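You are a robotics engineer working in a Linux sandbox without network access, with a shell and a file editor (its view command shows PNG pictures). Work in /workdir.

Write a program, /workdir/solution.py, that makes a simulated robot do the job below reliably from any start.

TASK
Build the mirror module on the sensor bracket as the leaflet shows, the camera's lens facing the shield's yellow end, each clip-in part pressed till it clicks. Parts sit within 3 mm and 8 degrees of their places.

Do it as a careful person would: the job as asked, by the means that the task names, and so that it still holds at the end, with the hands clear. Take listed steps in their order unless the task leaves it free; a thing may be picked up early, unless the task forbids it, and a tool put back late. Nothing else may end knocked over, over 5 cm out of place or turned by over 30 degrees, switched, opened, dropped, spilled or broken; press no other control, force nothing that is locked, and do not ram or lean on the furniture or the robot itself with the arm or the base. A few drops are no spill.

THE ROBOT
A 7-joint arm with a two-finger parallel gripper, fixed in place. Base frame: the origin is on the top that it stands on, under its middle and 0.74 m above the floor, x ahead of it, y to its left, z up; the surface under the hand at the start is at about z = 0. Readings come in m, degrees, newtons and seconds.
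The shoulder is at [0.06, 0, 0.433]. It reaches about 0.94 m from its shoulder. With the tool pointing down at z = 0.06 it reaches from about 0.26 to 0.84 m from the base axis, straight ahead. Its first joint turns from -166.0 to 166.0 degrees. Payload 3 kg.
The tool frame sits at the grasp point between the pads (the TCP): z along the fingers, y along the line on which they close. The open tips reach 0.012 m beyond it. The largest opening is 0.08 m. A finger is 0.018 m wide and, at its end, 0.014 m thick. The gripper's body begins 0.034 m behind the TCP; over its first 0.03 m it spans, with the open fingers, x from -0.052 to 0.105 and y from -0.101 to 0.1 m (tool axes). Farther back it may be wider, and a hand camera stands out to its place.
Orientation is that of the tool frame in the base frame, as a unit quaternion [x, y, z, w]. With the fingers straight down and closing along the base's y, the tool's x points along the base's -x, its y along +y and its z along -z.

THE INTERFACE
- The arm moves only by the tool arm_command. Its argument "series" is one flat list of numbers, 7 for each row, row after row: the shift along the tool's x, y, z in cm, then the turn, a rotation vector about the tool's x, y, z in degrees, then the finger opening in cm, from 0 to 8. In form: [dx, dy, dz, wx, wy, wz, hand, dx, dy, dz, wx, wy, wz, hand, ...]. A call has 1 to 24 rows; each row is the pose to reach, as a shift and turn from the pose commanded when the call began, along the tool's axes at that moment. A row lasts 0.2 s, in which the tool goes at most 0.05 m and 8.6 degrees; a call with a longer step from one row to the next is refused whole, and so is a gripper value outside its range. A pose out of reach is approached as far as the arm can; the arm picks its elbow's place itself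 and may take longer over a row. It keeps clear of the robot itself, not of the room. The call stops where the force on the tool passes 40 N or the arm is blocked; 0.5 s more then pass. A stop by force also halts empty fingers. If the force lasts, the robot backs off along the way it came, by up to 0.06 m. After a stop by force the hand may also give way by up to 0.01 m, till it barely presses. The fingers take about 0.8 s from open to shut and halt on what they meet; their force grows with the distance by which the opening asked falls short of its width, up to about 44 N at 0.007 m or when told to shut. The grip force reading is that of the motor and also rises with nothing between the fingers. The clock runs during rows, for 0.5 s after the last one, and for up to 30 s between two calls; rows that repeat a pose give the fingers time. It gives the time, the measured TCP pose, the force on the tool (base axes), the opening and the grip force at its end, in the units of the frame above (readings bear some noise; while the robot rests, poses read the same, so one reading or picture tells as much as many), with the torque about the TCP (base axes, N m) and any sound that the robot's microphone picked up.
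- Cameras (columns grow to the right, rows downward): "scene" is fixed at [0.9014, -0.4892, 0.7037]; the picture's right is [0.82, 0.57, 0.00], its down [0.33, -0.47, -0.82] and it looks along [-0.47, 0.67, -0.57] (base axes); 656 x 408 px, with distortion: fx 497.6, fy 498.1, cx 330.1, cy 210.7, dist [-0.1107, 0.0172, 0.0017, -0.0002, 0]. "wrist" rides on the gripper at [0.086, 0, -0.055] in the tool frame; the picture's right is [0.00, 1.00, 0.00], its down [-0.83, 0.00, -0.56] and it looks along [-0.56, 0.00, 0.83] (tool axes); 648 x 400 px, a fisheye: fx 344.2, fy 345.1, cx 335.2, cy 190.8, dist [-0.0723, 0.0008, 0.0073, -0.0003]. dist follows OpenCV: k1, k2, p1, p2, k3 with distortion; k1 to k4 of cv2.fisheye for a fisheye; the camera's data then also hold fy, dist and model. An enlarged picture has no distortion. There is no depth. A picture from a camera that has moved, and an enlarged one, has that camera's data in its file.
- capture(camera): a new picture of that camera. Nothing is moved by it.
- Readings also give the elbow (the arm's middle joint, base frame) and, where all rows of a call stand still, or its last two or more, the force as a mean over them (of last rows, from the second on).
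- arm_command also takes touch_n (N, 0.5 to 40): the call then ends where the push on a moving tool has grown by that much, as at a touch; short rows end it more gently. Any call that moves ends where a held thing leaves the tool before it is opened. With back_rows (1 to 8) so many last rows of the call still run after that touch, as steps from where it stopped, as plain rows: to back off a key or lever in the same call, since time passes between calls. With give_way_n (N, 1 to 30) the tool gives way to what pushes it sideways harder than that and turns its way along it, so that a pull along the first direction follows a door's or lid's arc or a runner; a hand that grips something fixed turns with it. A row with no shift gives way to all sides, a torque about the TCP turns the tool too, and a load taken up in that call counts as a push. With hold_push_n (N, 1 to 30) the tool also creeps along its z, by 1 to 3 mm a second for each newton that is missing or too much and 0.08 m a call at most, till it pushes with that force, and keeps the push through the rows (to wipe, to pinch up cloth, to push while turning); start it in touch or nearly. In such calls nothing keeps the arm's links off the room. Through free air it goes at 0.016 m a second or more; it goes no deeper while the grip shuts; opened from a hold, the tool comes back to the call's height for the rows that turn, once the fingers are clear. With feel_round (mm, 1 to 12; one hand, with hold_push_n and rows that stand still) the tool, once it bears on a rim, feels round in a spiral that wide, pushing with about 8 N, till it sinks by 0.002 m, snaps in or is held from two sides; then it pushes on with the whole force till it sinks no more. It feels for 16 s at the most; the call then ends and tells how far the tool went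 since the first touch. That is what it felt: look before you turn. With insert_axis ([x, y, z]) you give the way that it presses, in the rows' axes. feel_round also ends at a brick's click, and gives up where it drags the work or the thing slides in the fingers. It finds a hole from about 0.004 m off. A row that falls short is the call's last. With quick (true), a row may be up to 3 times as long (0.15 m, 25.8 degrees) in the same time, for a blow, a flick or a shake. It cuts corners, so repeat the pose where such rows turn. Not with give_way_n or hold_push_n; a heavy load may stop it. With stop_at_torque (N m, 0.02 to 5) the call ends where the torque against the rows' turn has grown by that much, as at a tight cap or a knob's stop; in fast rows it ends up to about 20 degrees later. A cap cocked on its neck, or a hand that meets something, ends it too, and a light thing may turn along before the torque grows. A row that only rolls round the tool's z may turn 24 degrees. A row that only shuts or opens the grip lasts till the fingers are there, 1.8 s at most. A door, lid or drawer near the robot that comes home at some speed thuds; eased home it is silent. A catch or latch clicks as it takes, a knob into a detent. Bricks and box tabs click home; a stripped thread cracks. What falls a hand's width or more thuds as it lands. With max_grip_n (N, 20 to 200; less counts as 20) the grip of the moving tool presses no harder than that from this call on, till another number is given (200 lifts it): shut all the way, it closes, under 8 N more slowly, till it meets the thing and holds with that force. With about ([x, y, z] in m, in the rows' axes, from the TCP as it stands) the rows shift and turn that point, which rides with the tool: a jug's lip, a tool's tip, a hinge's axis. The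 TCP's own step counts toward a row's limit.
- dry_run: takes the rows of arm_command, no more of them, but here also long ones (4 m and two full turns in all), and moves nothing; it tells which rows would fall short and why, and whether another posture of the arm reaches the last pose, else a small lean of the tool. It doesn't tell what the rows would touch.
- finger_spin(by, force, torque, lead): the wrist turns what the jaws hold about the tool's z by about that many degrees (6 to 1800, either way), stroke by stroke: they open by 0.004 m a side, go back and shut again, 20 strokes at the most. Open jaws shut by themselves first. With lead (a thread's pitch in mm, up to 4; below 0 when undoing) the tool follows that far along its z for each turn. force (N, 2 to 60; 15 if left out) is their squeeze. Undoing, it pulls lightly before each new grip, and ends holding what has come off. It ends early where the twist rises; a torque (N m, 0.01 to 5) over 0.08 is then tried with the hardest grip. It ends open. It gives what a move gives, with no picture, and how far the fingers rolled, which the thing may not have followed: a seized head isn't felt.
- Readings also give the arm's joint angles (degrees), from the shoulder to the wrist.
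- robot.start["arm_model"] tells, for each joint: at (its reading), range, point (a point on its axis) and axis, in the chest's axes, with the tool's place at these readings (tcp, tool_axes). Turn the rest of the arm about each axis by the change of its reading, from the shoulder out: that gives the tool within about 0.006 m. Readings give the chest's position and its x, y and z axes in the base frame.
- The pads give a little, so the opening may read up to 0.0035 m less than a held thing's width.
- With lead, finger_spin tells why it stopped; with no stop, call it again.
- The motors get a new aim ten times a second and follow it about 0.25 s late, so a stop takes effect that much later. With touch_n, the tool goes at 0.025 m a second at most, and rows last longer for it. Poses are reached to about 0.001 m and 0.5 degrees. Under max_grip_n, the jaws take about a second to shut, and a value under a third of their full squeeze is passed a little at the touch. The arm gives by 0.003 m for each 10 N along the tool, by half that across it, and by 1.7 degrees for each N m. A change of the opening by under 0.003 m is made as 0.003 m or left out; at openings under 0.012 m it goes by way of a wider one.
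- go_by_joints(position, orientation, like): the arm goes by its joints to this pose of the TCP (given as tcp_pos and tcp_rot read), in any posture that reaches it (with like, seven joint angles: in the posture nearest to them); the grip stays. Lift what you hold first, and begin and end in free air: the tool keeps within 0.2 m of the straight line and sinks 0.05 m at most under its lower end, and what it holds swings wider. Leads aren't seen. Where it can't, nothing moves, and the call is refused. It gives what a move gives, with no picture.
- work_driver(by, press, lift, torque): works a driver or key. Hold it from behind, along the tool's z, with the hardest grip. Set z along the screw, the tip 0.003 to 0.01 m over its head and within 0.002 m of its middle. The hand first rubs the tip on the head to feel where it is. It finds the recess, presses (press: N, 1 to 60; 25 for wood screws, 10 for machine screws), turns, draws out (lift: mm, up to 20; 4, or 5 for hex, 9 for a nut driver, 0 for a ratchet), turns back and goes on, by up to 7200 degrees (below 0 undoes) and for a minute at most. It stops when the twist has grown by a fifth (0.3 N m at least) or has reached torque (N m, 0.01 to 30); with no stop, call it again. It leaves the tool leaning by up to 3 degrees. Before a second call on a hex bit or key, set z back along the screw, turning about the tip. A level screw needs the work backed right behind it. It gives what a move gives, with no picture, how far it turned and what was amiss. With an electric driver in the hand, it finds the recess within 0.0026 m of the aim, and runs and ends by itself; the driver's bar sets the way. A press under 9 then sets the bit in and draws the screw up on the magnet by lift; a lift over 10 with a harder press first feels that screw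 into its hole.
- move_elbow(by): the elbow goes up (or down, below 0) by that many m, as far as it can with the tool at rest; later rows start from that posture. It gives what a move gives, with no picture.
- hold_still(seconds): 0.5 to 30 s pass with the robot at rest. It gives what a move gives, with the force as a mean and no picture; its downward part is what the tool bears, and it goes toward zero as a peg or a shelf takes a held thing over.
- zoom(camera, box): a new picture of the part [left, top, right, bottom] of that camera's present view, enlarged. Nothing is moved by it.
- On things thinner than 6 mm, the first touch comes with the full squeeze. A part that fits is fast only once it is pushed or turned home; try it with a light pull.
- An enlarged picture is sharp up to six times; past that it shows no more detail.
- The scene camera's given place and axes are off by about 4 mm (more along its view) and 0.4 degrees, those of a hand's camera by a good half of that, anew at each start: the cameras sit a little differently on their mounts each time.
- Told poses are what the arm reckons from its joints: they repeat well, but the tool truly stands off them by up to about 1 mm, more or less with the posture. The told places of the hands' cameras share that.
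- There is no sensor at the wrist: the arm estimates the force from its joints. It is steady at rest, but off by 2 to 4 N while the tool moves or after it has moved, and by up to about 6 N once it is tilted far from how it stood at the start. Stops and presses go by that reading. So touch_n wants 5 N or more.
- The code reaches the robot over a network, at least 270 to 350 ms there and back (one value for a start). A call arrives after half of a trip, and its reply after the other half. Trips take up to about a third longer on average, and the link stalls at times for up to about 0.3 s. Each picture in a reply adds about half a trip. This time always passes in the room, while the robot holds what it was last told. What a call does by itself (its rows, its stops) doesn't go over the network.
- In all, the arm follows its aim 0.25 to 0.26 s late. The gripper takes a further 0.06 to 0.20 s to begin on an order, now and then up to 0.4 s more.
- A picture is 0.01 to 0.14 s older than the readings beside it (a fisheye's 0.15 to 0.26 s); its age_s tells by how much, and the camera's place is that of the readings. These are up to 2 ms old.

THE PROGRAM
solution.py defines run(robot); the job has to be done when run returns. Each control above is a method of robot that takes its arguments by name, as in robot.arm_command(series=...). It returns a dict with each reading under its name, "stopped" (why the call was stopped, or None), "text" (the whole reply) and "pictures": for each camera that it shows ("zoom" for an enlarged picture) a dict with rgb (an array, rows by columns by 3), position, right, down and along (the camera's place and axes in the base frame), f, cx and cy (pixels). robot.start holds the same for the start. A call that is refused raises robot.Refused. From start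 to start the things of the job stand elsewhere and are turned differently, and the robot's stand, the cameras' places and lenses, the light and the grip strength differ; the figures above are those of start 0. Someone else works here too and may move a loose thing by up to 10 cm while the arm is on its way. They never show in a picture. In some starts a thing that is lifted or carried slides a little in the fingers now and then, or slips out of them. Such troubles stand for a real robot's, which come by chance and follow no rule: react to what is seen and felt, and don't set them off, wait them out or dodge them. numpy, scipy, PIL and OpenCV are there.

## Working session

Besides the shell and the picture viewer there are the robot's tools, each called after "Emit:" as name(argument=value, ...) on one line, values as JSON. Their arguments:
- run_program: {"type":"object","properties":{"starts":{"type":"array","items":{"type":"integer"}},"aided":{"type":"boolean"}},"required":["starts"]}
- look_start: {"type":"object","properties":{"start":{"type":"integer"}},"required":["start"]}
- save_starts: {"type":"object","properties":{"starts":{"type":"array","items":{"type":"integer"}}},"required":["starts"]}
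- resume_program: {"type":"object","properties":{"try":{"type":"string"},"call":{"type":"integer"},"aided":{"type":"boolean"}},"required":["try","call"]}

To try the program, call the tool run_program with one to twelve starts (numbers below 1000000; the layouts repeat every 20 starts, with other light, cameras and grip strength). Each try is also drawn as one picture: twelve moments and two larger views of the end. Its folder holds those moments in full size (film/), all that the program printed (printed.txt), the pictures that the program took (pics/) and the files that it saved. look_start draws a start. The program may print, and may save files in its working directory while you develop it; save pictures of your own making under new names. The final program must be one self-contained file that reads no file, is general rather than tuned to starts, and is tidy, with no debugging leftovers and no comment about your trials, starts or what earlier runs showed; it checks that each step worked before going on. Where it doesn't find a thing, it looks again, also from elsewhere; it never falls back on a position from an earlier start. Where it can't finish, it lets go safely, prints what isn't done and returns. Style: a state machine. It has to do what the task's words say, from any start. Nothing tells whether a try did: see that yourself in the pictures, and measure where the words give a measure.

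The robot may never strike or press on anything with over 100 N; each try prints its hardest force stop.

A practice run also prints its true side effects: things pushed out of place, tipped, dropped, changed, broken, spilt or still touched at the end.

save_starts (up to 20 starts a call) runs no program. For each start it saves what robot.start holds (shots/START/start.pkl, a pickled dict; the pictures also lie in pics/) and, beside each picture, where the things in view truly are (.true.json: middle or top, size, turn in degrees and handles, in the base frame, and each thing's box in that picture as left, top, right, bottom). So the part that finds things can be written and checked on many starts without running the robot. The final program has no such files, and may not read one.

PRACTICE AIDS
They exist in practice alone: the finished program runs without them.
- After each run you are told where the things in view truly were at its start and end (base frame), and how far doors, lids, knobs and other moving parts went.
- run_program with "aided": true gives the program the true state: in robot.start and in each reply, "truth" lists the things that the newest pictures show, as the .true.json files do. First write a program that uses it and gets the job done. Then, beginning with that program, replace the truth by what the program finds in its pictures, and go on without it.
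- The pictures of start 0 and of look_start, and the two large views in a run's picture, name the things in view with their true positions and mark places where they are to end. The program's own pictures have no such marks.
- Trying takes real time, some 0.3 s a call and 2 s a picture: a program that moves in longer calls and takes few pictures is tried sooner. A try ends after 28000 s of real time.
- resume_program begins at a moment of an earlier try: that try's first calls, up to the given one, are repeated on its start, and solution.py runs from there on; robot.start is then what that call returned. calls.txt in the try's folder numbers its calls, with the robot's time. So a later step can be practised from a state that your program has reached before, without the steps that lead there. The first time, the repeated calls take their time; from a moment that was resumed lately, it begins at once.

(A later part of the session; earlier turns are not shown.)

```bash
cd /workdir; sed -n 330,610p src/80_job.py
```

```text
        self.arm.jaws(self.move.span + PLAY)
        if not self.travel(pick.joints):
            self.planner.refused.append(pick.tool)
            return self.choose
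        if not self.look_again(part):
            return self.search([part])
        grip = self.move.grip(inverse(pick.where) @ pick.tool)
        station = self.planner.station(part, part.where, grip, lifted=self.move.width > 0)
        if np.isinf(station.costs[0]) or not part.kind.alike(pick.where, part.where, 0.008, 6):
            return self.choose
        self.move = self.move._replace(pick=station.stop(grip, 0))
        return self.grasp if self.move.width else self.drag

    def look_again(self, part):
        """Measures a loose part from close by.  Tells whether it was there."""
        kind, before = part.kind, part.where
        plan = self.plan_of(self.eyes.close(apply(before, kind.shape.grown(0.02))), but=part)
        spins = kind.round and abs(before[2, 2]) > 0.99
        middle = pose(apply(before, kind.shape.middle))
        angles = [0] if spins or part.fallen else [0, 90, 180, 270]
        starts = [middle @ about_z(angle) @ inverse(middle) @ before for angle in angles]
        fits = [fit_on_table(plan.view, kind.shape, start, reach, 0 if spins else reach, plan.things)
                for start, reach in [(before, 2), *itertools.product(starts, [6])]]
        where, share = max(fits, key=lambda fit: fit[1] + 0.04 * (gap(fit[0], before)[1] < 45))
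        if share < 0.7 and not part.fallen:
            share, where = max((share, where), plan.best_fit(kind), key=first)
        self.say(f"  look {[round(f[1], 2) for f in fits]} {share:.2f}")  #dbg
        if share < (HELD if part.fallen else SURE):
            return False
        where = min((where @ way_round for way_round in kind.turns), key=lambda twin: gap(twin, before)[1])
        if spins:
            where = pose(where[:3, 3], before[:3, :3])
        foot, spread = pose(where[:3, 3]), (3, 3, 0.4, 0.01, 0.01, 0.01)
        shifted, _ = fit_freely(plan.view, [(kind.shape, where)], foot, spread, plan.things)
        part.where, part.share = shifted @ inverse(foot) @ where, share
        self.say(f"    moved {(part.where - before)[:3, 3] * 1000} {gap(before, where)[1]:.1f}")  #dbg
        return True

    def drag(self):
        """Draws the part along the bench under the shut fingertips."""
        arm, part, pick, put = self.arm, self.part, self.move.pick, self.move.put
        shift = pose((put.where - pick.where)[:3, 3])
        if arm.line(pose(pick.way) @ pick.tool) and arm.line(pick.tool, touch_n=TOUCH):
            idle = arm.force
            arm.line(raised(pick.tool, -15 * MM), 0.002, touch_n=5)
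            arm.bear(idle + 5 * UP)
            self.say(f"  drag touch {(arm.tool - pick.tool)[:3, 3] * 1000} {arm.force}")  #dbg
            arm.line(shift @ arm.tool, 0.0015, **arm.pushing(6, -UP))
            self.say(f"  drag end {(arm.tool - put.tool)[:3, 3] * 1000} {arm.force}")  #dbg
            part.where = shift @ part.where
        else:
            self.planner.refused.append(pick.tool)
        arm.line(raised(arm.tool, 8 * MM))
        arm.line(pose(pick.way) @ arm.tool)
        return self.choose if self.look_again(part) else self.search([part])

    def grasp(self):
        """Takes the part and lifts it; the opening tells whether it is held."""
        part, pick, arm = self.part, self.move.pick, self.arm
        above = pose(pick.way) @ pick.tool
        if arm.line(above) and arm.line(pick.tool, touch_n=TOUCH):
            arm.jaws(0)
            self.say(f"  grasp off {(inverse(pick.tool) @ arm.tool)[:3, 3] * 1000} width {arm.width * 1000:.1f}")  #dbg
            if self.holds():
                self.in_hand, part.where = inverse(pick.tool) @ part.where, None
                arm.line(above)
                return self.carry
            arm.jaws(self.move.span + PLAY)
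        elif arm.stopped is None:
            self.planner.refused.append(pick.tool)
        self.say(f"  grasp failed {arm.stopped} {gap(arm.tool, pick.tool)}")  #dbg
        arm.line(above)
        if self.count("grasp", 12) % 2 == 0:
            self.planner.refused.append(pick.tool)
        near = [other for other in self.loose() if gap(other.where, part.where)[0] < 0.25]
        return self.search([part, *near])

    def carry(self):
        """Takes the part over its place; the opening tells whether it is still held."""
        arrived = self.holds() and self.travel(self.move.put.joints)
        if not self.holds():
            return self.lost
        if not arrived:
            self.planner.refused.append(self.move.put.tool)
            return self.replan
        return self.line_up

    def replan(self):
        """Finds a place for the part as it now sits in the fingers."""
        tries = self.count("carry", 18)
        move = self.planner.next_move(self.part, self.seat(), self.grip()) if tries % 4 else None
        self.say(f"  replan {move and (move.cost, move.put.seat)}")  #dbg
        if move is None:
            return self.put_aside if tries % 8 else self.lower
        self.move = move
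        return self.carry

    def put_aside(self):
        """Makes for the bench, to start afresh with this part."""
        stop = self.planner.anywhere(self.part, self.grip())
        if stop is None:
            return self.lower
        self.move, self.part.fallen = self.move._replace(put=stop), True
        return self.carry

    def lower(self):
        """Sets a part that can't be taken anywhere down where it is."""
        self.arm.line(raised(self.arm.tool, -self.arm.tool[2, 3]), touch_n=TOUCH)
        return self.lost

    def lost(self):
        """Clears the place where a part has left the fingers, and has it looked for."""
        self.say(f"  LOST at {self.arm.tool[:3, 3]} {self.arm.stopped}")  #dbg
        self.in_hand, self.part.fallen = None, True
        self.arm.jaws(self.move.span + SEAT_PLAY)
        self.arm.line(raised(self.arm.tool, max(CARTON_HEIGHT + 0.04 - self.arm.tool[2, 3], 0)))
        self.arm.jaws(0.08)
        return self.search([self.part])

    # ............................................................................ putting it in

    def line_up(self):
        """Holds the part just over its place and measures how it sits in the fingers."""
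        arm, put, kind = self.arm, self.move.put, self.part.kind
        self.count("line up", 20)
        over = pose(unit(put.way) * (kind.depth * put.seat + 15 * MM)) @ put.where
        arm.line(over @ inverse(self.in_hand), touch_n=TOUCH)
        if not self.holds():
            return self.lost
        view = self.eyes.close(apply(arm.tool @ self.in_hand, kind.shape.grown(0.006)))
        in_hand, share = fit_held(view, kind.shape, arm.tool, self.in_hand, self.eyes.hand())
        _snap(self, "held", tool=arm.tool, width=arm.width)  #dbg
        self.say(f"  in hand {share:.2f} {(in_hand @ inverse(self.in_hand))[:3, 3] * 1000} {turn_of(in_hand @ inverse(self.in_hand))} snap {len(_snaps) - 1}")  #dbg
        if share > HELD:
            self.in_hand = in_hand
        if np.isinf(self.planner.station(self.part, raised(put.where, 0.5 * MM), self.grip(), put.seat).costs[0]):
            arm.line(pose(put.way) @ put.tool)
            return self.replan
        if not put.seat:
            return self.set_down
        view = self.eyes.close(apply(put.where, level(oblong(0.1, 0.1), 0)))
        seat = self.seat_in(view, put.where, [(kind.shape, arm.tool @ self.in_hand)])
        return lambda: self.insert(seat)

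    def seat_in(self, view, seat, others):
        """A seat's pose as this picture shows it."""
        built = [(BRACKET, self.room.bracket), *[(part.kind.shape, part.where) for part in self.parts if part.seated]]
        seen, share = fit_freely(view, built, seat, (0.6, 0.6, 0.6, 0.15, 0.15, 0.2), others + self.eyes.hand())
        self.say(f"  seat {share:.2f} {(seen - seat)[:3, 3] * 1000} {turn_of(seen @ inverse(seat))}")  #dbg
        return seen if share > 0.35 else seat

    def bear_down(self, home, hardest):
        """Lowers the tool towards a pose and presses ever harder, till the part is home or goes no
        further.  Tells whether the part has entered its seat."""
        arm, kind, idle = self.arm, self.part.kind, self.arm.force
        arm.line(home, 0.002, touch_n=6)
        for _ in range(14):
            push, height = (arm.force - idle)[2], (arm.tool - home)[2, 3]
            self.say(f"  press {(arm.tool - home)[:3, 3] * 1000} {arm.force - idle} {arm.clicks}")  #dbg
            entered = height < kind.depth - MM
            if ((arm.clicks > 0 if kind.clicks else height < MM) or push > (hardest if entered else min(hardest, TOUCH))
                    or self.in_hand is not None and not self.holds()):
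                break
            arm.bear(idle + min(max(push, 6) + 7, hardest + 2) * UP)
        arm.bear(idle + 2 * UP)
        return entered or arm.clicks > 0

    def insert(self, seat):
        """Lowers the part into its seat and, if it is held near its middle, presses it home."""
        arm, kind = self.arm, self.part.kind
        home = seat @ inverse(self.in_hand)
        for height in (4, 1.5):
            arm.line(raised(home, kind.depth + height * MM), 0.004, touch_n=TOUCH)
        self.say(f"  over {(arm.tool - home)[:3, 3] * 1000} {turn_of(arm.tool @ inverse(home))}")  #dbg
        entered = self.bear_down(home, 4 if kind.askew(inverse(self.in_hand)) else PRESS)
        if not self.holds():
            return self.lost
        if entered:
            return self.let_go
        arm.line(raised(home, kind.depth + 10 * MM))
        return self.line_up if self.count("set the part in", 9) % 3 else self.put_aside

    def let_go(self):
        """Leaves the part in its seat."""
        self.arm.jaws(self.move.span + SEAT_PLAY)
        self.part.where, self.in_hand = self.move.put.where, None
        self.arm.line(raised(self.arm.tool, WAY))
        return self.check_seat

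    def check_seat(self):
        """Sees whether the part is home, lies loose in its seat or is somewhere else."""
        part, kind, seat = self.part, self.part.kind, self.move.put.where
        view = self.eyes.close(np.vstack([apply(seat, kind.shape.hull), apply(seat, level(oblong(0.1, 0.1), 0))]))
        seat, others = self.seat_in(view, seat, [(kind.shape, seat)]), self.room.shapes(part) + self.eyes.hand()
        heights = (0,) if self.arm.clicks > 0 else np.arange(0, kind.depth, 2.5 * MM)
        fits = [fit_freely(view, [(kind.shape, guess)], guess, (0.5, 0.5, 3, 2, 2, 1), others)
                for guess in (raised(seat, height) for height in heights)]
        where, share = max(fits, key=lambda fit: fit[1])
        self.say(f"  check {share:.2f} {(where - seat)[:3, 3] * 1000} {turn_of(inverse(seat) @ where)}")  #dbg
        if share > HELD and self.is_home(where):
            return self.next_step
        if share > HELD and kind.alike(where, seat, kind.depth, 6) and self.count("press the part home", 9) % 3:
            part.where = where
            return self.press_on
        part.fallen = True
        return lambda: self.examine(part, apply(seat, kind.shape.middle), 0.02)

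    def press_on(self):
        """Presses a part that lies loose in its seat with the shut fingertips."""
        arm, part = self.arm, self.part
        stop = self.planner.press_stop(part)
        if stop is None:
            return self.check_seat
        above = pose(stop.way) @ stop.tool
        arm.jaws(0)
        if self.travel(stop.joints) and arm.line(above) and arm.line(stop.tool, touch_n=TOUCH):
            self.bear_down(raised(stop.tool, (self.seat() - part.where)[2, 3] - HOVER), PRESS)
            arm.line(stop.tool)
            arm.line(above)
        else:
            self.planner.refused.append(stop.tool)
        return self.check_seat

    def next_step(self):
        """Counts the part as fitted."""
        self.part.where, self.part.seated, self.part.fallen = self.seat(), True, False
        self.part, self.step, self.arm.clicks = None, self.step + 1, 0
        if self.step == len(LEAFLET_STEPS):
            return self.withdraw
        return self.survey if self.missing() else self.choose

    def set_down(self):
        """Puts the part on the bench, to take it again with another grip."""
        arm, part, put = self.arm, self.part, self.move.put
        goal = put.where @ inverse(self.in_hand)
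        arm.line(pose(unit(put.way) * 6 * MM) @ goal, touch_n=TOUCH)
        arm.line(raised(goal, -2 * MM), 0.002, touch_n=5)
        self.say(f"  set down {(arm.tool - goal)[:3, 3] * 1000} {arm.force}")  #dbg
        if not self.holds():
            return self.lost
        arm.jaws(self.move.span + PLAY)
        part.where, self.in_hand = put.where, None
        arm.line(pose(put.way) @ goal)
        if self.trouble:
            return self.withdraw
        if part.fallen:
            return lambda: self.examine(part, apply(put.where, part.kind.shape.middle), 0.03)
        return self.choose

    def begin_anew(self):
        """Backs off from a step that broke off and trusts no loose part's place."""
        self.arm.line(raised(self.arm.tool, WAY))
        if self.in_hand is not None:
            return self.put_aside
        return self.search(self.loose())

    def give_up(self):
        """Puts down what the hand holds."""
        stop = None if self.in_hand is None else self.planner.anywhere(self.part, self.grip())
        if stop is None or not self.travel(stop.joints) or not self.holds():
            return self.withdraw
        self.move = self.move._replace(put=stop)
        return self.set_down

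    def withdraw(self):
        """Leaves the hand open and clear of everything."""
        if self.in_hand is not None:
            self.lower()
            self.arm.jaws(self.move.span + PLAY)
        self.arm.line(raised(self.arm.tool, 0.08))


def run(robot):
    Job(robot).run()
```

```bash
cd /workdir; cat src/50_arm.py src/55_room.py src/60_plan.py
```

```text
# ----------------------------------------------------------------------------------- kinematics

class Kinematics:
    """The arm's model, for many postures at once."""

    def __init__(self, start):
        model = start["arm_model"]
        chest = pose(start["chest position"], np.transpose(start["chest axes"]))
        self.at = np.array(model["at"], float)
        self.low, self.high = np.array(model["range"], float).T + [[2.5], [-2.5]]
        self.pivots = apply(chest, model["point"])
        self.axes = unit(model["axis"]) @ chest[:3, :3].T
        self.tool = chest @ pose(model["tcp"], Rotation.from_matrix(np.transpose(model["tool_axes"])).as_matrix())
        self.shoulder = self.pivots[1]
        self.crosses = np.cross(np.eye(3), self.axes[:, None])

    def forward(self, joints):
        """Poses of the tool, and the places and directions of the joints' axes."""
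        angles = np.radians(joints - self.at)[:, :, None, None]
        turns = np.eye(3) + np.sin(angles) * self.crosses + (1 - np.cos(angles)) * (self.crosses @ self.crosses)
        rotation, shift = np.eye(3)[None], np.zeros((len(joints), 3))
        pivots, axes = [], []
        for k in range(7):
            pivots.append(rotation @ self.pivots[k] + shift)
            rotation = rotation @ turns[:, k]
            shift = pivots[k] - rotation @ self.pivots[k]
            axes.append(rotation @ self.axes[k])
        return poses(shift, rotation) @ self.tool, np.stack(pivots, axis=1), np.stack(axes, axis=1)

    def plain_postures(self, tools, swivel=0):
        """First guesses, with the elbow up or swung aside by `swivel`."""
        wrist = tools[:, :3, 3] - 0.21 * tools[:, :3, 2] - self.shoulder
        bearing = np.degrees(np.arctan2(wrist[:, 1], wrist[:, 0]))
        lean = np.interp(np.hypot(wrist[:, 0], wrist[:, 1]), [0.2, 0.75], [-10, 60])
        bend = np.interp(lean, [-10, 60], [165, 60])
        roll = wrap(bearing - np.degrees(np.arctan2(-tools[:, 0, 1], tools[:, 1, 1])) + 45) - 45
        zero = np.zeros(len(tools))
        guess = np.c_[bearing - swivel, lean + abs(swivel) / 2, zero + swivel, bend, zero, 180 - lean - bend, roll]
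        return np.clip(guess, self.low, self.high)

    def solve(self, tools, guess, rounds=24):
        """Joint angles near `guess` that put the tool at these poses, and which of them do."""
        joints = np.array(np.broadcast_to(guess, (len(tools), 7)), float)
        busy, done = np.arange(len(tools)), np.zeros(len(tools), bool)
        for _ in range(rounds):
            now, pivots, axes = self.forward(joints[busy])
            swing = Rotation.from_matrix(tools[busy, :3, :3] @ now[:, :3, :3].transpose(0, 2, 1)).as_rotvec()
            miss = np.c_[tools[busy, :3, 3] - now[:, :3, 3], 0.2 * swing]
            done[busy] = np.linalg.norm(miss, axis=1) < 0.3 * MM
            left = ~done[busy]
            if not left.any():
                break
            rates = np.concatenate([np.cross(axes, now[:, None, :3, 3] - pivots), 0.2 * axes], axis=2)[left]
            busy, miss = busy[left], miss[left, :, None]
            room = np.minimum(joints[busy] - self.low, self.high - joints[busy])
            outward = (rates @ miss)[..., 0] * (joints[busy] - (self.low + self.high) / 2) > 0
            weighted = rates * np.where(outward, np.clip(room / 25, 0.001, 1), 1)[..., None]
            damping = (1e-5 + 0.1 * np.sum(miss**2, axis=1, keepdims=True)) * np.eye(6)
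            step = weighted @ np.linalg.solve(rates.transpose(0, 2, 1) @ weighted + damping, miss)
            joints[busy] = np.clip(joints[busy] + np.degrees(step[..., 0]), self.low, self.high)
        return joints, done

    def strain(self, joints):
        """Grows as joints near their limits and as the elbow leaves its plain place."""
        room = np.minimum(joints - self.low, self.high - joints)
        stretch = np.maximum(50 - joints[:, 3], 0) / 15
        return np.sum(np.maximum(1 - room / 15, 0)**2, axis=1) + stretch**2 + (joints[:, 2] / 90)**2


# ----------------------------------------------------------------------- keeping clear of things

PALM = MM * np.vstack([
    lattice((-21, -102, -35), (21, 102, -63), 21), lattice((-31, -102, -72), (31, 102, -106), 35),
    lattice((-53, -20, -46), (-53, 20, -82), 20), lattice((-44, -44, -112), (44, 88, -150), 44),
    apply(pose((95.5, 0, -66.5)) @ about_y(-34), lattice((-13, -13, -12), (13, 13, 12), 26)),
    apply(pose((58, 0, -84)) @ about_y(-23), lattice((-28, -9, -9), (28, 9, 9), 28))])
FINGER = MM * np.vstack([lattice((-9, 0, -6), (9, 14, 12), 9), lattice((-9, 11, -15), (9, 20, -15), 9),
                         lattice((-9, 11, -24), (9, 25, -24), 14)])
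JAW = Shape([prism(oblong(20, 15, at=(0, 7)), -7, 12.5),
             np.vstack([level(oblong(23, 9, at=(0, 11)), -6), level(oblong(24, 26, at=(0, 14)), -35)])], step=50)
HOUSING = Shape([block(44, 210, -110, -33)], step=50)
FOREARM = MM * np.array([                   # balls: along the fifth and sixth joints' axes, and radius
    (-350, 0, 66), (-300, 0, 64), (-250, 8, 64), (-200, 28, 60), (-150, 58, 48), (-100, 76, 46),
    (-50, 80, 52), (0, 76, 62), (0, 35, 60), (0, -5, 60)])
NECK = MM * np.array([(-115, 50), (-155, 52), (-195, 54), (-235, 58)])      # balls: along the tool's z, and radius
NEAR = 0.02                 # clearances beyond this all count the same

STAND = Shape([block(346, 343, 70, 100, at=(-27, 41.5)), prism(circle(128, facets=12), 0, 70),
               block(250, 230, 100, 240, 70, at=(30, 0)), prism(circle(35, (-160, 170), facets=8), 100, 1400)], step=50)
COLUMN = Shape([prism(circle(80, (60, 0), facets=12), 240, 520)], step=50)
WALL = Shape([block(4000, 200, 0, 2000, at=(0, 520))], step=500)


def hand_points(tools, openings):
    """Points of the hand at these poses and openings, and the margin that each wants."""
    one = FINGER + np.broadcast_to(openings, len(tools))[:, None, None] * [0, 0.5, 0]
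    local = np.concatenate([np.broadcast_to(PALM, (len(tools), *PALM.shape)), one, one * [1, -1, 1]], axis=1)
    return apply(tools, local), np.r_[np.full(len(PALM), 1.5 * MM), np.zeros(2 * len(FINGER))]


def hand_shapes(tool, opening):
    """What of the hand stands in its own camera's way, as (shape, pose)."""
    return [(HOUSING, tool), *[(JAW, tool @ about_z(side) @ pose((0, opening / 2, 0))) for side in (0, 180)]]


def link_points(tools, pivots, axes):
    """Balls along the arm, from the elbow to the hand, and their radii."""
    forearm = pivots[:, 5, None] + FOREARM[:, :2] @ axes[:, 4:6]
    neck = apply(tools, NECK[:, :1] * UP)
    between = (pivots[:, 5, None] + neck[:, -1:]) / 2
    radii = np.r_[FOREARM[:, 2], NECK[:, 1], 0.058, 0.11]
    return np.concatenate([forearm, neck, between, pivots[:, 3, None]], axis=1), radii


def skin(shape):
    """A few points along a shape's edges."""
    return shape.points[::max(1, len(shape.points) // 110)]


class Room:
    """Everything that the arm has to keep clear of, as far as it is known."""

    def __init__(self, parts):
        self.parts = parts
        self.bracket = self.leaflet = self.bench = None
        self.cartons = []           # (shape, pose) of those that have been measured
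        self.floor = 0.28           # the hand stays above this while it isn't known what stands below

    def furniture(self):
        """(shape, pose, margin) of what is fixed."""
        fixed = [(STAND, np.eye(4), 4), (BRACKET, self.bracket, 0.6), (LEAFLET, self.leaflet, 10),
                 (WALL, self.bracket, 10), *[(shape, where, 4) for shape, where in self.cartons]]
        return [(shape, where, margin * MM) for shape, where, margin in fixed if where is not None]

    def things(self, but=None):
        """The same with all known parts but one."""
        return self.furniture() + [(part.kind.shape, part.where, (0.6 if part.seated else 2) * MM)
                                   for part in self.parts if part is not but and part.where is not None]

    def shapes(self, but=None):
        return [(shape, where) for shape, where, _ in self.things(but) if shape is not WALL] + [(COLUMN, np.eye(4))]

    def clearance(self, points, radii, things, table=True):
        """For each set of balls, the room left between it and these things."""
        flat, radii = points.reshape(-1, 3), np.broadcast_to(radii, points.shape[:2]).ravel()
        out = np.minimum(flat[:, 2] - radii - self.floor, NEAR) if table else np.full(len(flat), NEAR)
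        low, high = flat.min(axis=0, initial=9), flat.max(axis=0, initial=-9)
        for shape, where, margin in things:
            corners = apply(where, shape.hull)
            reach = radii.max(initial=0) + margin + NEAR
            if np.all((corners.min(axis=0) - reach < high) & (corners.max(axis=0) + reach > low)):
                near = np.flatnonzero(flat[:, 2] - radii < corners[:, 2].max() + margin + NEAR)
                apart = shape.distance(apply(inverse(where), flat[near]), radii[near] + margin, NEAR)
                out[near] = np.minimum(out[near], apart)
        if table and self.bench is not None:
            out = np.minimum(out, self.bench.from_cartons(flat) - radii)
        return out.reshape(points.shape[:2]).min(axis=1)

    def for_hand(self, tools, openings, things):
        return self.clearance(*hand_points(tools, openings), [*things, (COLUMN, np.eye(4), 0)])

    def for_links(self, frames, things):
        return self.clearance(*link_points(*frames), things)


# --------------------------------------------------------------------------- grips and set-downs

PLAY = 9 * MM               # the jaws open by this much more than a part's width
SEAT_PLAY = 6 * MM          # the same at a seat
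HOVER = 2.5 * MM            # fingertips stop this far over a part before they feel for it
WAY = 0.07                  # length of the straight way to and from a part
FAIR, REGRIP = 3.0, 3.0     # the cost of a move that is good enough, and that of changing the grip


def tip_poses():
    """Poses of the shut hand, leaning every way, with the lowest spot of its fingertips at the origin."""
    found = []
    for yaw, pitch, roll in itertools.product(range(0, 360, 12), range(-56, 57, 8), (0, -12, 12, -24, 24)):
        tool = about_z(yaw) @ DOWN @ about_x(roll) @ about_y(pitch)
        found.append(tool @ pose(np.sign(tool[2, :3].round(3)) * [9, 14, 12] * MM))
    return np.array(found)


TIPS = tip_poses()
Stop = namedtuple("Stop", "where tool way joints seat")


class Station(namedtuple("Station", "tools costs ways joints")):
    """How each of some grips serves a part at one place: the tool's pose, what it costs (infinite
    if it doesn't do), the straight way out from there, and the arm's posture at that way's end."""

    @classmethod
    def cheapest(cls, stations):
        """For each grip, the best of some stations."""
        best = np.argmin([station.costs for station in stations], axis=0)
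        return cls(*(np.array(column)[best, np.arange(len(best))] for column in zip(*stations)))

    def stop(self, grips, index, seat=False):
        tool = self.tools[index]
        return Stop(tool @ inverse(grips.tools[index]), tool, self.ways[index], self.joints[index], seat)


class Move(namedtuple("Move", "cost width span pick put")):
    """A part is taken at one stop and put at the other; with no width, it is dragged there."""

    def grip(self, tool):
        return Grips.listed([(tool, self.width, self.span, 0)])


class Planner:
    """Chooses how to take a part and where to put it next."""

    def __init__(self, model, room):
        self.model, self.room = model, room
        self.refused = []

    def postures(self, tools):
        joints, done = self.model.solve(tools, self.model.plain_postures(tools))
        for swivel in (60, -60):
            joints[~done], done[~done] = self.model.solve(tools[~done], self.model.plain_postures(tools[~done], swivel))
        return joints, done

    def station(self, part, where, grips, seat=False, lifted=True):
        room, tools, openings = self.room, where @ grips.tools, grips.spans + (SEAT_PLAY if seat else PLAY)
        station = Station(tools, np.full(len(tools), np.inf), np.zeros((len(tools), 3)), np.zeros((len(tools), 7)))
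        others = room.things(but=part)
        things = [*others, (part.kind.shape, where, 0)]
        lean = lean_of(tools)
        bother = (lean / 20)**2 + 3 * REGRIP * part.kind.askew(grips.tools) if seat else (lean / 32)**2
        index = np.flatnonzero((lean < (50 if seat else 68)) & ~self.was_refused(tools))
        index = index[apply(tools[index], FINGER)[..., 2].min(axis=1, initial=1) > 1.5 * MM]
        tight = np.zeros(len(tools))
        tight[index] = room.for_hand(tools[index], openings[index], others)
        index = index[tight[index] > 0]
        low = np.zeros((len(tools), 7))
        low[index], done = self.postures(tools[index])
        index = index[done]
        elbow_room = np.zeros(len(tools))
        elbow_room[index] = room.for_links(self.model.forward(low[index]), others)
        index = index[elbow_room[index] > 0]
        outward = unit((where[:3, 3] - self.model.shoulder) * [1, 1, 0])
        ways = [UP] if seat else [-tools[:, :3, 2], UP, unit(outward + 0.5 * UP)]
        for rank, way in enumerate(ways):
            way = WAY * np.broadcast_to(way, (len(tools), 3))
            left = index[np.isinf(station.costs[index])]
            for share in (0, 0.12, 0.25, 0.45, 0.7, 1):
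                shifts = poses(share * way[left])
                clear = room.for_hand(shifts @ tools[left], openings[left], things) > 0
                if share and lifted and not seat:
                    clear &= room.clearance(apply(shifts @ where, skin(part.kind.shape)), 0, others, False) > -1.5 * MM
                left = left[clear]
            high, done = self.model.solve(poses(way[left]) @ tools[left], low[left])
            done &= np.abs(high - low[left]).max(axis=1, initial=0) < 35
            done &= room.for_links(self.model.forward(high), others) > 0
            left, high = left[done], high[done]
            station.ways[left], station.joints[left] = way[left], high
            strain = self.model.strain(low[left]) + 0.5 * self.model.strain(high)
            cramp = 0.6 * (1 - tight[left] / NEAR)**4 + 2 * ramp(tight[left], MM, 0)
            station.costs[left] = bother[left] + 0.5 * rank + strain + cramp + (1 - elbow_room[left] / NEAR)**2
        return station

    def was_refused(self, tools):
        out = np.zeros(len(tools), bool)
        for tool in self.refused:
            out |= np.all(np.abs(tools - tool)[:, :3] < [0.06, 0.06, 0.06, 0.006], axis=(1, 2))
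        return out

    def any_way_round(self, part, where, grips, seat=False):
        """The station for the best of the ways round that the part fits.  Like grips are tried once."""
        count = len(part.kind.turns)
        tools = np.concatenate([way_round @ grips.tools for way_round in part.kind.turns])
        keys = np.rint(tools[:, :3] * [100, 100, 100, 5000] + 0.23).astype(int).reshape(len(tools), -1)
        _, once, same = np.unique(keys, axis=0, return_index=True, return_inverse=True)
        joint = self.station(part, where, Grips(tools[once], None, np.tile(grips.spans, count)[once], None), seat)
        return Station.cheapest([Station(*(column[index] for column in joint)) for index in same.reshape(count, -1)])

    def eased(self, part, where, grips, angle):
        """The station for letting a part go while it still stands on an edge, so that the hand leans less."""
        shape, tools = part.kind.shape, where @ grips.tools
        middle = apply(where, shape.middle)
        axes = unit(np.cross(tools[:, :3, 2], -UP))
        tilts = [Rotation.from_rotvec(axes * angle * share, degrees=True).as_matrix() for share in (1, 1.5, 1.7)]
        heights = [-np.min(tilt[:, 2] @ (apply(where, shape.hull) - middle).T, axis=1) for tilt in tilts]
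        tilted = poses(middle * [1, 1, 0] + heights[0][:, None] * UP, tilts[0]) @ pose(-middle) @ tools
        tilted[(lean_of(tools) < 40) | (heights[2] < heights[1])] = np.eye(4)        # needless, or it would topple
        station = self.station(part, where, grips._replace(tools=inverse(where) @ tilted))
        return station._replace(costs=station.costs + angle / 10)

    def free_spots(self, part):
        """Two points on bare bench, in easy reach, with room for the part."""
        spots = self.room.bench.bare_spots(part.kind.radius + 0.02)
        reach = np.linalg.norm((spots - self.model.shoulder)[:, :2], axis=1)
        spots, reach = spots[np.abs(reach - 0.5) < 0.2], reach[np.abs(reach - 0.5) < 0.2]
        apart = np.full(len(spots), 0.25)
        for shape, where, _ in self.room.things(but=part):
            apart = np.minimum(apart, shape.distance(apply(inverse(where), spots + 0.01 * UP), 0 * apart, 0.25))
        apart -= part.kind.radius
        costs = (np.abs(reach - 0.48) * 3 + np.linalg.norm((spots - self.room.bracket[:3, 3])[:, :2], axis=1)
                 + 8 * np.maximum(0.08 - apart, 0) + np.where(apart > 0.012, 0, np.inf))
        for _ in range(2):
            if np.isfinite(costs).any():
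                spot = spots[np.argmin(costs)]
                costs[np.linalg.norm(spots - spot, axis=1) < 0.12] = np.inf
                yield pose(spot) @ about_z(np.degrees(np.arctan2(*(spot - self.model.shoulder)[1::-1])))

    def put_station(self, part, where, grips):
        plain = self.station(part, where, grips)
        eased = [self.eased(part, where, grips, angle) for angle in (12, 24) if part.fallen]
        return plain, Station.cheapest([plain, *eased])

    def next_move(self, part, seat, held=None):
        """The best way to bring the part to its seat or, where no one grip does that, to a place
        on the bench from which it can get there.  `held` is the grip of a part in the hand."""
        kind = part.kind
        grips, rests = (kind.all_grips, kind.all_rests) if part.fallen else (kind.grips, kind.rests)
        now = held or grips
        pick = None if held else self.any_way_round(part, part.where, grips)
        taking = now.costs + (0 if held else pick.costs)
        if np.isinf(taking).all():
            return None
        seating = self.any_way_round(part, seat, grips, True)
        firsts = [self.any_way_round(part, seat, held, True) if held else seating]
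        totals = taking + firsts[0].costs[None]
        picks, puts = [], []
        for spot, rest in itertools.product(self.free_spots(part), rests):
            if totals.min() < (FAIR if not picks else FAIR + REGRIP + 1 if len(picks) % (8 * len(rests)) else np.inf):
                break
            for where in (spot @ about_z(yaw) @ rest for yaw in range(0, 360, 45)):
                again, put = self.put_station(part, where, grips)
                picks.append(again.costs + grips.costs)
                puts.append(put.costs)
                firsts.append(self.put_station(part, where, held)[1] if held else put)
            onward = direct = REGRIP + np.min(picks + seating.costs, axis=1)
            for _ in range(2):
                leaving = np.min(0.5 * np.array(puts) + onward[:, None], axis=0)
                onward = np.minimum(direct, REGRIP + np.min(0.5 * np.array(picks) + leaving, axis=1))
            totals = np.vstack([totals[:1], 0.5 * (taking + [put.costs for put in firsts[1:]]) + onward[:, None]])
        place, index = np.unravel_index(np.argmin(totals), totals.shape)
        if np.isinf(totals[place, index]):
            return None
        return Move(totals[place, index], now.widths[index], now.spans[index], pick and pick.stop(now, index),
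                    firsts[place].stop(now, index, place == 0))

    def anywhere(self, part, held):
        """A stop on the bench for a held part, whichever way up that leaves it."""
        in_hand = inverse(held.tools[0])
        for spot, lift, yaw in itertools.product(self.free_spots(part), (0, 0.005, 0.012), range(0, 360, 45)):
            where = spot @ about_z(yaw) @ pose((0, 0, lift)) @ part.kind.resting(DOWN @ in_hand)
            station = self.station(part, where, held)
            if np.isfinite(station.costs[0]):
                return station.stop(held, 0)
        return None

    def awkwardness(self, part, where):
        """Grows as a part lies too near or too far, or close to other things."""
        reach = np.linalg.norm((apply(where, part.kind.shape.middle) - self.model.shoulder)[:2])
        cost = 30 * max(abs(reach - 0.5) - 0.16, 0)
        for shape, place, _ in self.room.things(but=part):
            points = apply(inverse(place) @ where, skin(part.kind.shape))
            cost += (1 - shape.distance(points, np.zeros(len(points)), 0.06).min() / 0.06)**2
        return cost

    def touches(self, part, shares):
        """Poses of the shut fingers just over the part, as grips, these shares of the way to its ends."""
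        shape = part.kind.shape
        top, length = apply(part.where, shape.hull)[:, 2].max() + HOVER, np.argmax(shape.high - shape.low)
        found = []
        for share in shares:
            spot = apply(part.where, shape.middle + share * (shape.high - shape.middle) * np.eye(3)[length])
            tools = inverse(part.where) @ pose((*spot[:2], top)) @ TIPS
            found += [(tool, 0, -PLAY, 3 * abs(share) + cost) for tool, cost in zip(tools, 2 * np.abs(TIPS[:, 2, 1]))]
        return Grips.listed(found)

    def press_stop(self, part):
        """The best way to set the fingertips on the part's middle, or None."""
        grips = self.touches(part, [0])
        station = self.station(part, part.where, grips, lifted=False)
        return station.stop(grips, np.argmin(station.costs + grips.costs)) if np.isfinite(station.costs).any() else None

    def drag_move(self, part):
        """The best way to draw a part over the bench, by the fingertips, to a handier place."""
        grips, others = self.touches(part, (0, 0.4, -0.4, 0.75, -0.75)), self.room.things(but=part)
        start = self.station(part, part.where, grips, lifted=False)
        order = np.argsort(start.costs + grips.costs)[:np.isfinite(start.costs).sum()][:150]
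        spots = self.room.bench.bare_spots(0.03)
        shifts = [length * turn([0, 0, way])[:, 0] for way in range(0, 360, 15) for length in (0.04, 0.07, 0.1)]
        shifts.sort(key=lambda shift: self.awkwardness(part, pose(shift) @ part.where) + 3 * np.linalg.norm(shift))
        lying = apply(part.where, skin(part.kind.shape))
        room = min(self.room.clearance(lying[None], 0, others, False)[0], 4 * MM) - MM
        for shift in shifts[:40] if len(order) else ():
            steps = poses(np.linspace(0.125, 1, 8)[:, None] * shift)
            end = apply(steps[-1] @ part.where, part.kind.shape.middle)
            if (self.room.clearance(apply(steps, lying), 0, others, False).min() < room
                    or np.linalg.norm((spots - end)[:, :2], axis=1).min() > 0.03):
                continue
            index, joints = order, start.joints[order]
            for step in steps[[0, 2, 4, 7]]:
                tools = step @ start.tools[index]
                joints, done = self.model.solve(tools, joints)
                done &= self.room.for_hand(tools, 0, others) > 0
                done &= self.room.for_links(self.model.forward(joints), others) > 0
                index, joints = index[done], joints[done]
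            if len(index):
                pick = start.stop(grips, index[0])
                put = pick._replace(where=steps[-1] @ pick.where, tool=steps[-1] @ pick.tool)
                return Move(start.costs[index[0]], 0, -PLAY, pick, put)
        return None
```

```bash
cd /workdir; cat src/62_route.py src/70_robot.py; cat dev/lib.py; cat dev/t38.py
```

```text
# ------------------------------------------------------------------------------- ways through air

LEVERS = np.radians([0.6, 0.6, 0.45, 0.45, 0.25, 0.25, 0.12])       # travel of the hand for a degree
BERTH = 0.014               # room kept in passing


class Router:
    """Finds postures to go through, and postures to look from."""

    def __init__(self, planner):
        self.planner, self.model, self.room = planner, planner.model, planner.room
        self.trail = []             # earlier chains, by which the arm can go back

    def room_at(self, joints, opening, load=None):
        """Clearance of the arm in these postures; `load` is (part, its pose in the tool's frame)."""
        frames, things = self.model.forward(joints), self.room.things(but=load and load[0])
        room = np.minimum(self.room.for_hand(frames[0], opening, things), self.room.for_links(frames, things))
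        if load:
            points = apply(frames[0] @ load[1], skin(load[0].kind.shape))
            room = np.minimum(room, self.room.clearance(points, 0, [*things, (COLUMN, np.eye(4), 0)]))
        return room

    def waypoints(self, ends):
        """Postures above both ends and above the way between them."""
        seeds = np.array([ends[0], ends[1], *[ends[0] + (ends[1] - ends[0]) * share for share in (0.3, 0.7)]])
        tools, starts = [], []
        for seed, tool in zip(seeds, self.model.forward(seeds)[0]):
            out = (tool[:3, 3] - self.model.shoulder) * [1, 1, 0]
            reach = np.linalg.norm(out)
            for rise in (0.04, 0.1, 0.18, 0.3):
                for wanted in {reach, np.clip(reach, 0.27, 0.75), np.clip(reach, 0.36, 0.6), 0.4}:
                    tools.append(pose(unit(out) * (wanted - reach) + rise * UP) @ tool)
                    starts.append(seed)
        joints, done = self.model.solve(np.array(tools), np.array(starts))
        return joints[done]

    def sidesteps(self, ends):
        """Postures strewn round these, for a way out of a corner."""
        steps = np.random.default_rng(0).normal(size=(90, 7)) * np.repeat([4, 8, 14], 30)[:, None]
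        return np.clip((ends[:, None] + steps).reshape(-1, 7), self.model.low, self.model.high)

    def route(self, start, goal, opening, load=None, shun=()):
        """The shortest chain of postures whose links are clear, with a wide berth if that can be; or None."""
        ends = np.array([start, goal])
        plain = np.vstack([ends, self.waypoints(ends), *self.trail[-3:]])
        winding = np.vstack([plain, self.sidesteps(ends[self.room_at(ends, opening, load) < BERTH])])
        for nodes, berth in ((plain, BERTH), (plain, BERTH / 4), (winding, BERTH / 4)):
            chain = self.chain(nodes, berth, lambda joints: self.room_at(joints, opening, load), shun)
            if chain is not None:
                self.trail.append(chain[:-1])
                return chain
        return None

    def chain(self, nodes, berth, room_at, shun):
        """Links the first two postures by way of the others."""
        room = room_at(nodes)
        keep = (room > berth) | (np.arange(len(nodes)) < 2)
        nodes, room = nodes[keep], np.minimum(room[keep], berth)
        lengths = np.linalg.norm((nodes[:, None] - nodes) * LEVERS, axis=2) + 0.06
        for a, b in shun:
            at = [np.argmin(np.abs(nodes - end).sum(axis=1)) for end in (a, b)]
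            lengths[at[0], at[1]] = np.inf
        clear = set()
        for _ in range(600):
            before = dijkstra(lengths, indices=0, return_predecessors=True)[1]
            if before[1] < 0:
                break
            chain = [1]
            while chain[0]:
                chain.insert(0, before[chain[0]])
            for a, b in zip(chain, chain[1:]):
                if (a, b) not in clear:
                    travel = np.abs(nodes[b] - nodes[a]) @ LEVERS
                    shares = np.linspace(0, 1, int(travel / 0.022) + 3)
                    wanted = np.minimum(*[room[end] + 0.12 * np.maximum(travel * away - 0.08, 0)
                                          for end, away in ((a, shares), (b, 1 - shares))])
                    found = room_at(nodes[a] + shares[:, None] * (nodes[b] - nodes[a]))
                    if np.any(found < np.minimum(wanted, berth) - MM):
                        lengths[a, b] = np.inf
                        break
                    clear.add((a, b))
            else:
                return nodes[chain]
        return None

    def viewpoints(self, target, distance, joints, camera, headings=range(0, 360, 20), slant=0):
        """Postures, best first, in which the camera (its pose in the tool's frame) faces `target`."""
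        choices = np.array(list(itertools.product(headings, (-15, 0, 15, 30, 45), (0.85, 1, 1.2))))
        tools = np.array([pose(target) @ about_z(heading) @ about_y(-tilt) @ DOWN @ about_z(90)
                          @ pose((0, 0, -distance * scale)) @ about_x(-5) @ inverse(camera)
                          for heading, tilt, scale in choices])
        postures, done = self.planner.postures(tools)
        done[done] = self.room_at(postures[done], 0.08) > BERTH
        eyes, aim = (tools @ camera)[:, :3, 3], target + 0.015 * UP
        for shape, where, _ in [*self.room.furniture(), (COLUMN, np.eye(4), 0)]:
            done &= ~shape.hides(apply(inverse(where), eyes), apply(inverse(where), aim)) | (shape is BRACKET)
        costs = (((choices[:, 1] - slant) / 25)**2 + 3 * np.abs(choices[:, 2] - 1) + self.model.strain(postures)
                 + 1.5 * np.linalg.norm((postures - joints) * LEVERS, axis=1))
        return postures[done][np.argsort(costs[done])]


# ------------------------------------------------------------------------------ moving and looking

GIVE = np.array([0.1, 0.1, 0.3]) * MM           # how far the arm yields to a newton, in the base's axes


class Arm:
    """The robot's controls, in poses, with its latest readings."""

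    def __init__(self, robot):
        self.robot, self.model = robot, Kinematics(robot.start)
        self.opening = robot.start["grip_width"]
        self.clicks = 0             # clips heard to snap shut, less those heard to pop open
        self.read(robot.start)

    def read(self, reply):
        self.tool = pose(reply["tcp_pos"], Rotation.from_quat(reply["tcp_rot"]).as_matrix())
        self.joints, self.width = np.array(reply["joint angles"]), reply["grip_width"]
        self.force = np.array(reply["contact_force"])
        heard = "".join(line for line in reply["text"].splitlines() if line.startswith("heard"))
        self.clicks += heard.count("snap") - heard.count("pop")
        self.stopped = reply["stopped"]
        return self.stopped is None

    def rows(self, steps, **options):
        series = [float(value) for step in steps for value in (*step, np.clip(self.opening * 100, 0, 8))]
        return self.read(self.robot.arm_command(series=series, **options))

    def line(self, goal, stride=0.02, **options):
        """Goes straight to a pose.  Tells whether it went there without a stop."""
        while True:
            change = inverse(self.tool) @ goal
            distance, angle = gap(self.tool, goal)
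            count = int(max(distance / stride, angle / 6)) + 1
            shares = np.minimum(np.arange(1, min(count + 4, 24) + 1) / count, 1)        # the last rows let it settle
            if not self.rows(shares[:, None] * np.r_[change[:3, 3] * 100, turn_of(change)], **options):
                return False
            if count <= 21 or gap(self.tool, goal)[0] > distance - stride:
                return gap(self.tool, goal)[0] < 0.004

    def jaws(self, opening):
        if abs(opening - self.opening) > 0.5 * MM:
            self.opening = opening
            self.rows(np.zeros((1, 6)))

    def bear(self, force):
        """Shifts the aim so that the tool, which is in touch with something, bears about this force."""
        shift = self.tool[:3, :3].T @ ((self.force - force) * GIVE)
        self.rows(np.minimum(np.arange(1, 7) / 3, 1)[:, None] * np.r_[shift * 100, 0, 0, 0])

    def pushing(self, force, way):
        """Options that keep up a push along a direction of the base frame."""
        return {"hold_push_n": force, "insert_axis": (self.tool[:3, :3].T @ way).tolist()}

    def swing(self, joints):
        """Goes to a posture in legs so short that each keeps to the straight line between the angles."""
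        start = self.joints
        legs = int(np.max(np.abs(joints - start) / [55, 55, 60, 70, 80, 80, 120])) + 1
        postures = start + np.arange(1, legs + 1)[:, None] / legs * (joints - start)
        for posture, tool in zip(postures, self.model.forward(postures)[0]):
            position, turned = tool[:3, 3].tolist(), Rotation.from_matrix(tool[:3, :3]).as_quat().tolist()
            if not self.read(self.robot.go_by_joints(position=position, orientation=turned, like=posture.tolist())):
                return False
        return True

    def settle(self):
        self.read(self.robot.hold_still(seconds=0.5))


class Eyes:
    """The hand's camera."""

    def __init__(self, robot, arm):
        self.robot, self.arm = robot, arm
        self.lens = View(robot.start["pictures"]["wrist"])
        self.place = inverse(arm.tool) @ self.lens.told         # in the tool's frame, as told
        self.mount = np.eye(4)

    def hand(self):
        return hand_shapes(self.arm.tool, self.arm.width)

    def scene(self):
        return View(self.robot.capture(camera="scene")["pictures"]["scene"])

    def on_hand(self, picture):
        """The camera's told place and the tool's differ by an offset, so the place is taken from the tool."""
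        axes = np.array([picture["right"], picture["down"], picture["along"]]).T
        return View({**picture, "position": self.arm.tool[:3, 3] - axes @ inverse(self.place)[:3, 3]}, self.mount)

    def wide(self):
        return self.on_hand(self.robot.capture(camera="wrist")["pictures"]["wrist"])

    def close(self, points):
        """An enlarged picture that takes in these points."""
        pixels = self.lens.pixels(apply(inverse(self.arm.tool @ self.place @ self.mount), points))
        size = np.array(self.lens.rgb.shape[1::-1])
        low, high = np.clip([pixels.min(axis=0), pixels.max(axis=0)], 0, size)
        half = np.clip(np.max(high - low) / 2 + 8, 56, size[1] / 2)
        middle = np.clip((low + high) / 2, half, size - half)
        box = np.clip(np.r_[middle - half, middle + half], 0, np.tile(size, 2))
        return self.on_hand(self.robot.zoom(camera="wrist", box=box.tolist())["pictures"]["zoom"])
import glob, json, os, sys, pickle
for _f in sorted(glob.glob('/workdir/src/*.py')):
    exec(compile(open(_f).read(),_f,'exec'),globals())
np.set_printoptions(precision=3,suppress=True,linewidth=170)
def rundir(n): return glob.glob(f"/workdir/runs/{n:03d}_*" if isinstance(n,int) else "/workdir/runs/%03d_start%s"%(int(n.split(".")[0]),n.split(".")[1]))[0]
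def load(f,mount=None):
    j=json.load(open(f[:-3]+'json')); j['rgb']=cv2.imread(f)[...,::-1]; t=os.path.dirname(f)+'/../told.pk'
    if os.path.exists(t): j['position']=pickle.load(open(t,'rb')).get(tuple(np.round([*j['position'],*j['along']],4)),j['position'])
    v=View(j,mount); v.name=os.path.basename(f)[:-4]; return v
def views(n,kind='zoom',mount=None): return [load(f,mount) for f in sorted(glob.glob(f'{rundir(n)}/pics/*{kind}.png'))]
def draw(sights,values,scale=1,img=None,col=(0,0,255)):
    v=sights[0].view
    im=cv2.resize(v.rgb[...,::-1],None,fx=scale,fy=scale,interpolation=cv2.INTER_CUBIC) if img is None else img
    for s in sights:
        uv=s.pixels(values,s.in_sight(values,5000))
        for u,w in (uv+0.5)*scale-0.5: cv2.circle(im,(int(u*16),int(w*16)),12,col,-1,cv2.LINE_AA,4)
    return im
def tile(ims,out,cols=2,scale=1):
    H=max(i.shape[0] for i in ims);W=max(i.shape[1] for i in ims)
    ims=[np.pad(i,((0,H-i.shape[0]),(0,W-i.shape[1]),(0,0))) for i in ims]
    while len(ims)%cols: ims.append(ims[0]*0)
    o=np.vstack([np.hstack(ims[i:i+cols]) for i in range(0,len(ims),cols)])
    cv2.imwrite('/workdir/pics/'+out,cv2.resize(o,None,fx=scale,fy=scale,interpolation=cv2.INTER_AREA))
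def ortho(v,frame,z,x0,x1,y0,y1,res=0.25,grid=10):
    xs=np.arange(x0,x1,res);ys=np.arange(y1,y0,-res);X,Y=np.meshgrid(xs,ys)
    uv=v.project(apply(frame,np.c_[X.ravel(),Y.ravel(),np.full(X.size,z)]*MM)).reshape(*X.shape,2)
    im=cv2.remap(v.rgb[...,::-1].copy(),uv.astype(np.float32),None,cv2.INTER_LINEAR)
    if grid:
        for x in np.arange(np.ceil(x0/grid)*grid,x1,grid):
            cv2.putText(im,f'{x:.0f}',(int((x-x0)/res)-6,10),0,0.33,(0,0,255),1)
            for y in np.arange(np.ceil(y0/grid)*grid,y1,grid): cv2.circle(im,(int(round((x-x0)/res)),int(round((y1-y)/res))),1,(0,0,255),-1)
        for y in np.arange(np.ceil(y0/grid)*grid,y1,grid): cv2.putText(im,f'{y:.0f}',(0,int((y1-y)/res)+3),0,0.33,(0,0,255),1)
    return im
class DimSight(Sight):
    """values = [... , dims deltas]; basis: d corners / d dim"""
    def __init__(s,view,shape,place,basis,n0,**k):
        super().__init__(view,shape,place,**k); s.basis=basis; s.n0=n0
    def pixels(s,values,index):
        c=s.shape.corners+np.tensordot(values[s.n0:s.n0+len(s.basis)],s.basis,1) if len(s.basis) else s.shape.corners
        e=s.shape.ends[index];f=s.shape.share[index]
        return s.view.pixels(apply(s.place(values),c[e[:,0]]*(1-f)+c[e[:,1]]*f))
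def dimfit(build,dims,free,V,placer,vals,spread,widths,step=1.2,dspread=2,others=()):
    vals=np.array(vals,float);n0=len(vals)
    def corners(d):
        so,ma=build(d); return np.vstack([*so,*ma])*MM
    for w in widths:
        sh=Shape(*build(dims),step=step)
        basis=np.array([(corners({**dims,k:dims[k]+0.01})-corners(dims))/0.01 for k in free])
        S=[DimSight(v,sh,placer(v,i),basis,n0,others=others) for i,v in enumerate(V)]
        x,share=settle(S,np.r_[vals,np.zeros(len(free))],np.r_[spread,np.full(len(free),dspread)],(w,))
        vals=x[:n0]
        for k,d in zip(free,x[n0:]): dims[k]+=d
    sh=Shape(*build(dims),step=step)
    print('share %.2f'%share,vals[:12],{k:round(float(dims[k]),2) for k in free})
    return vals,[Sight(v,sh,placer(v,i),others=others) for i,v in enumerate(V)]
def offline(n,k):
    """Job restored from snapshot k of run n, without a robot"""
    src=open('/workdir/dev/log.py').read(); exec(src[src.index('def _restore'):src.index('RESUME = None')],globals())
    d=pickle.load(open(rundir(n)+'/snaps.pk','rb'))
    class R: start={**d['start'],'pictures':{'wrist':{**d['lens'],'rgb':np.zeros((400,648,3),np.uint8)}}}
    job=Job(R); s=d['snaps'][k]; _restore(job,s); job.arm.joints=s['joints']; job.arm.tool=job.arm.model.forward(s['joints'][None])[0][0]; job.say=print
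    return job,s
def pic_at(n,t,kind='zoom'):
    """file of the zoom whose time is nearest t"""
    fs=sorted(glob.glob(rundir(n)+'/pics/*zoom.png'),key=lambda f:int(os.path.basename(f).split('_')[0])); ts=[float(l.split()[1]) for l in open(rundir(n)+'/calls.txt') if l.split()[-1]=='zoom']
    return fs[int(np.argmin(np.abs(np.array(ts[-len(fs):])-t)))]
exec(open('/workdir/dev/lib.py').read())
import time
for a in sys.argv[1:]:
    n,k=a.split(':'); job,s=offline(n,int(k)); R=job.router
    kind=LEAFLET_STEPS[job.step][0]; job.room.floor=1.5*MM
    for part in [p for p in job.parts if p.kind is kind and not p.seated]:
        t=time.time(); m=job.planner.next_move(part, job.seat())
        if m is None:
            m=job.planner.drag_move(part); print('drag', m is not None)
        if m is None: continue
        print(a, part.where[:2,3], f'cost {m.cost:.1f} lean {lean_of(m.pick.tool):.0f} > {lean_of(m.put.tool):.0f}', m.pick.way, m.pick.joints, m.put.seat, round(time.time()-t,1))
        t=time.time(); ch=R.route(s['joints'],m.pick.joints,m.span+PLAY); print(' in', ch is not None and len(ch), round(time.time()-t,1))
        if m.width:
            t=time.time(); ch=R.route(m.pick.joints,m.put.joints,m.width,(part,inverse(m.pick.tool)@m.pick.where)); print(' out', ch is not None and len(ch), round(time.time()-t,1))
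```

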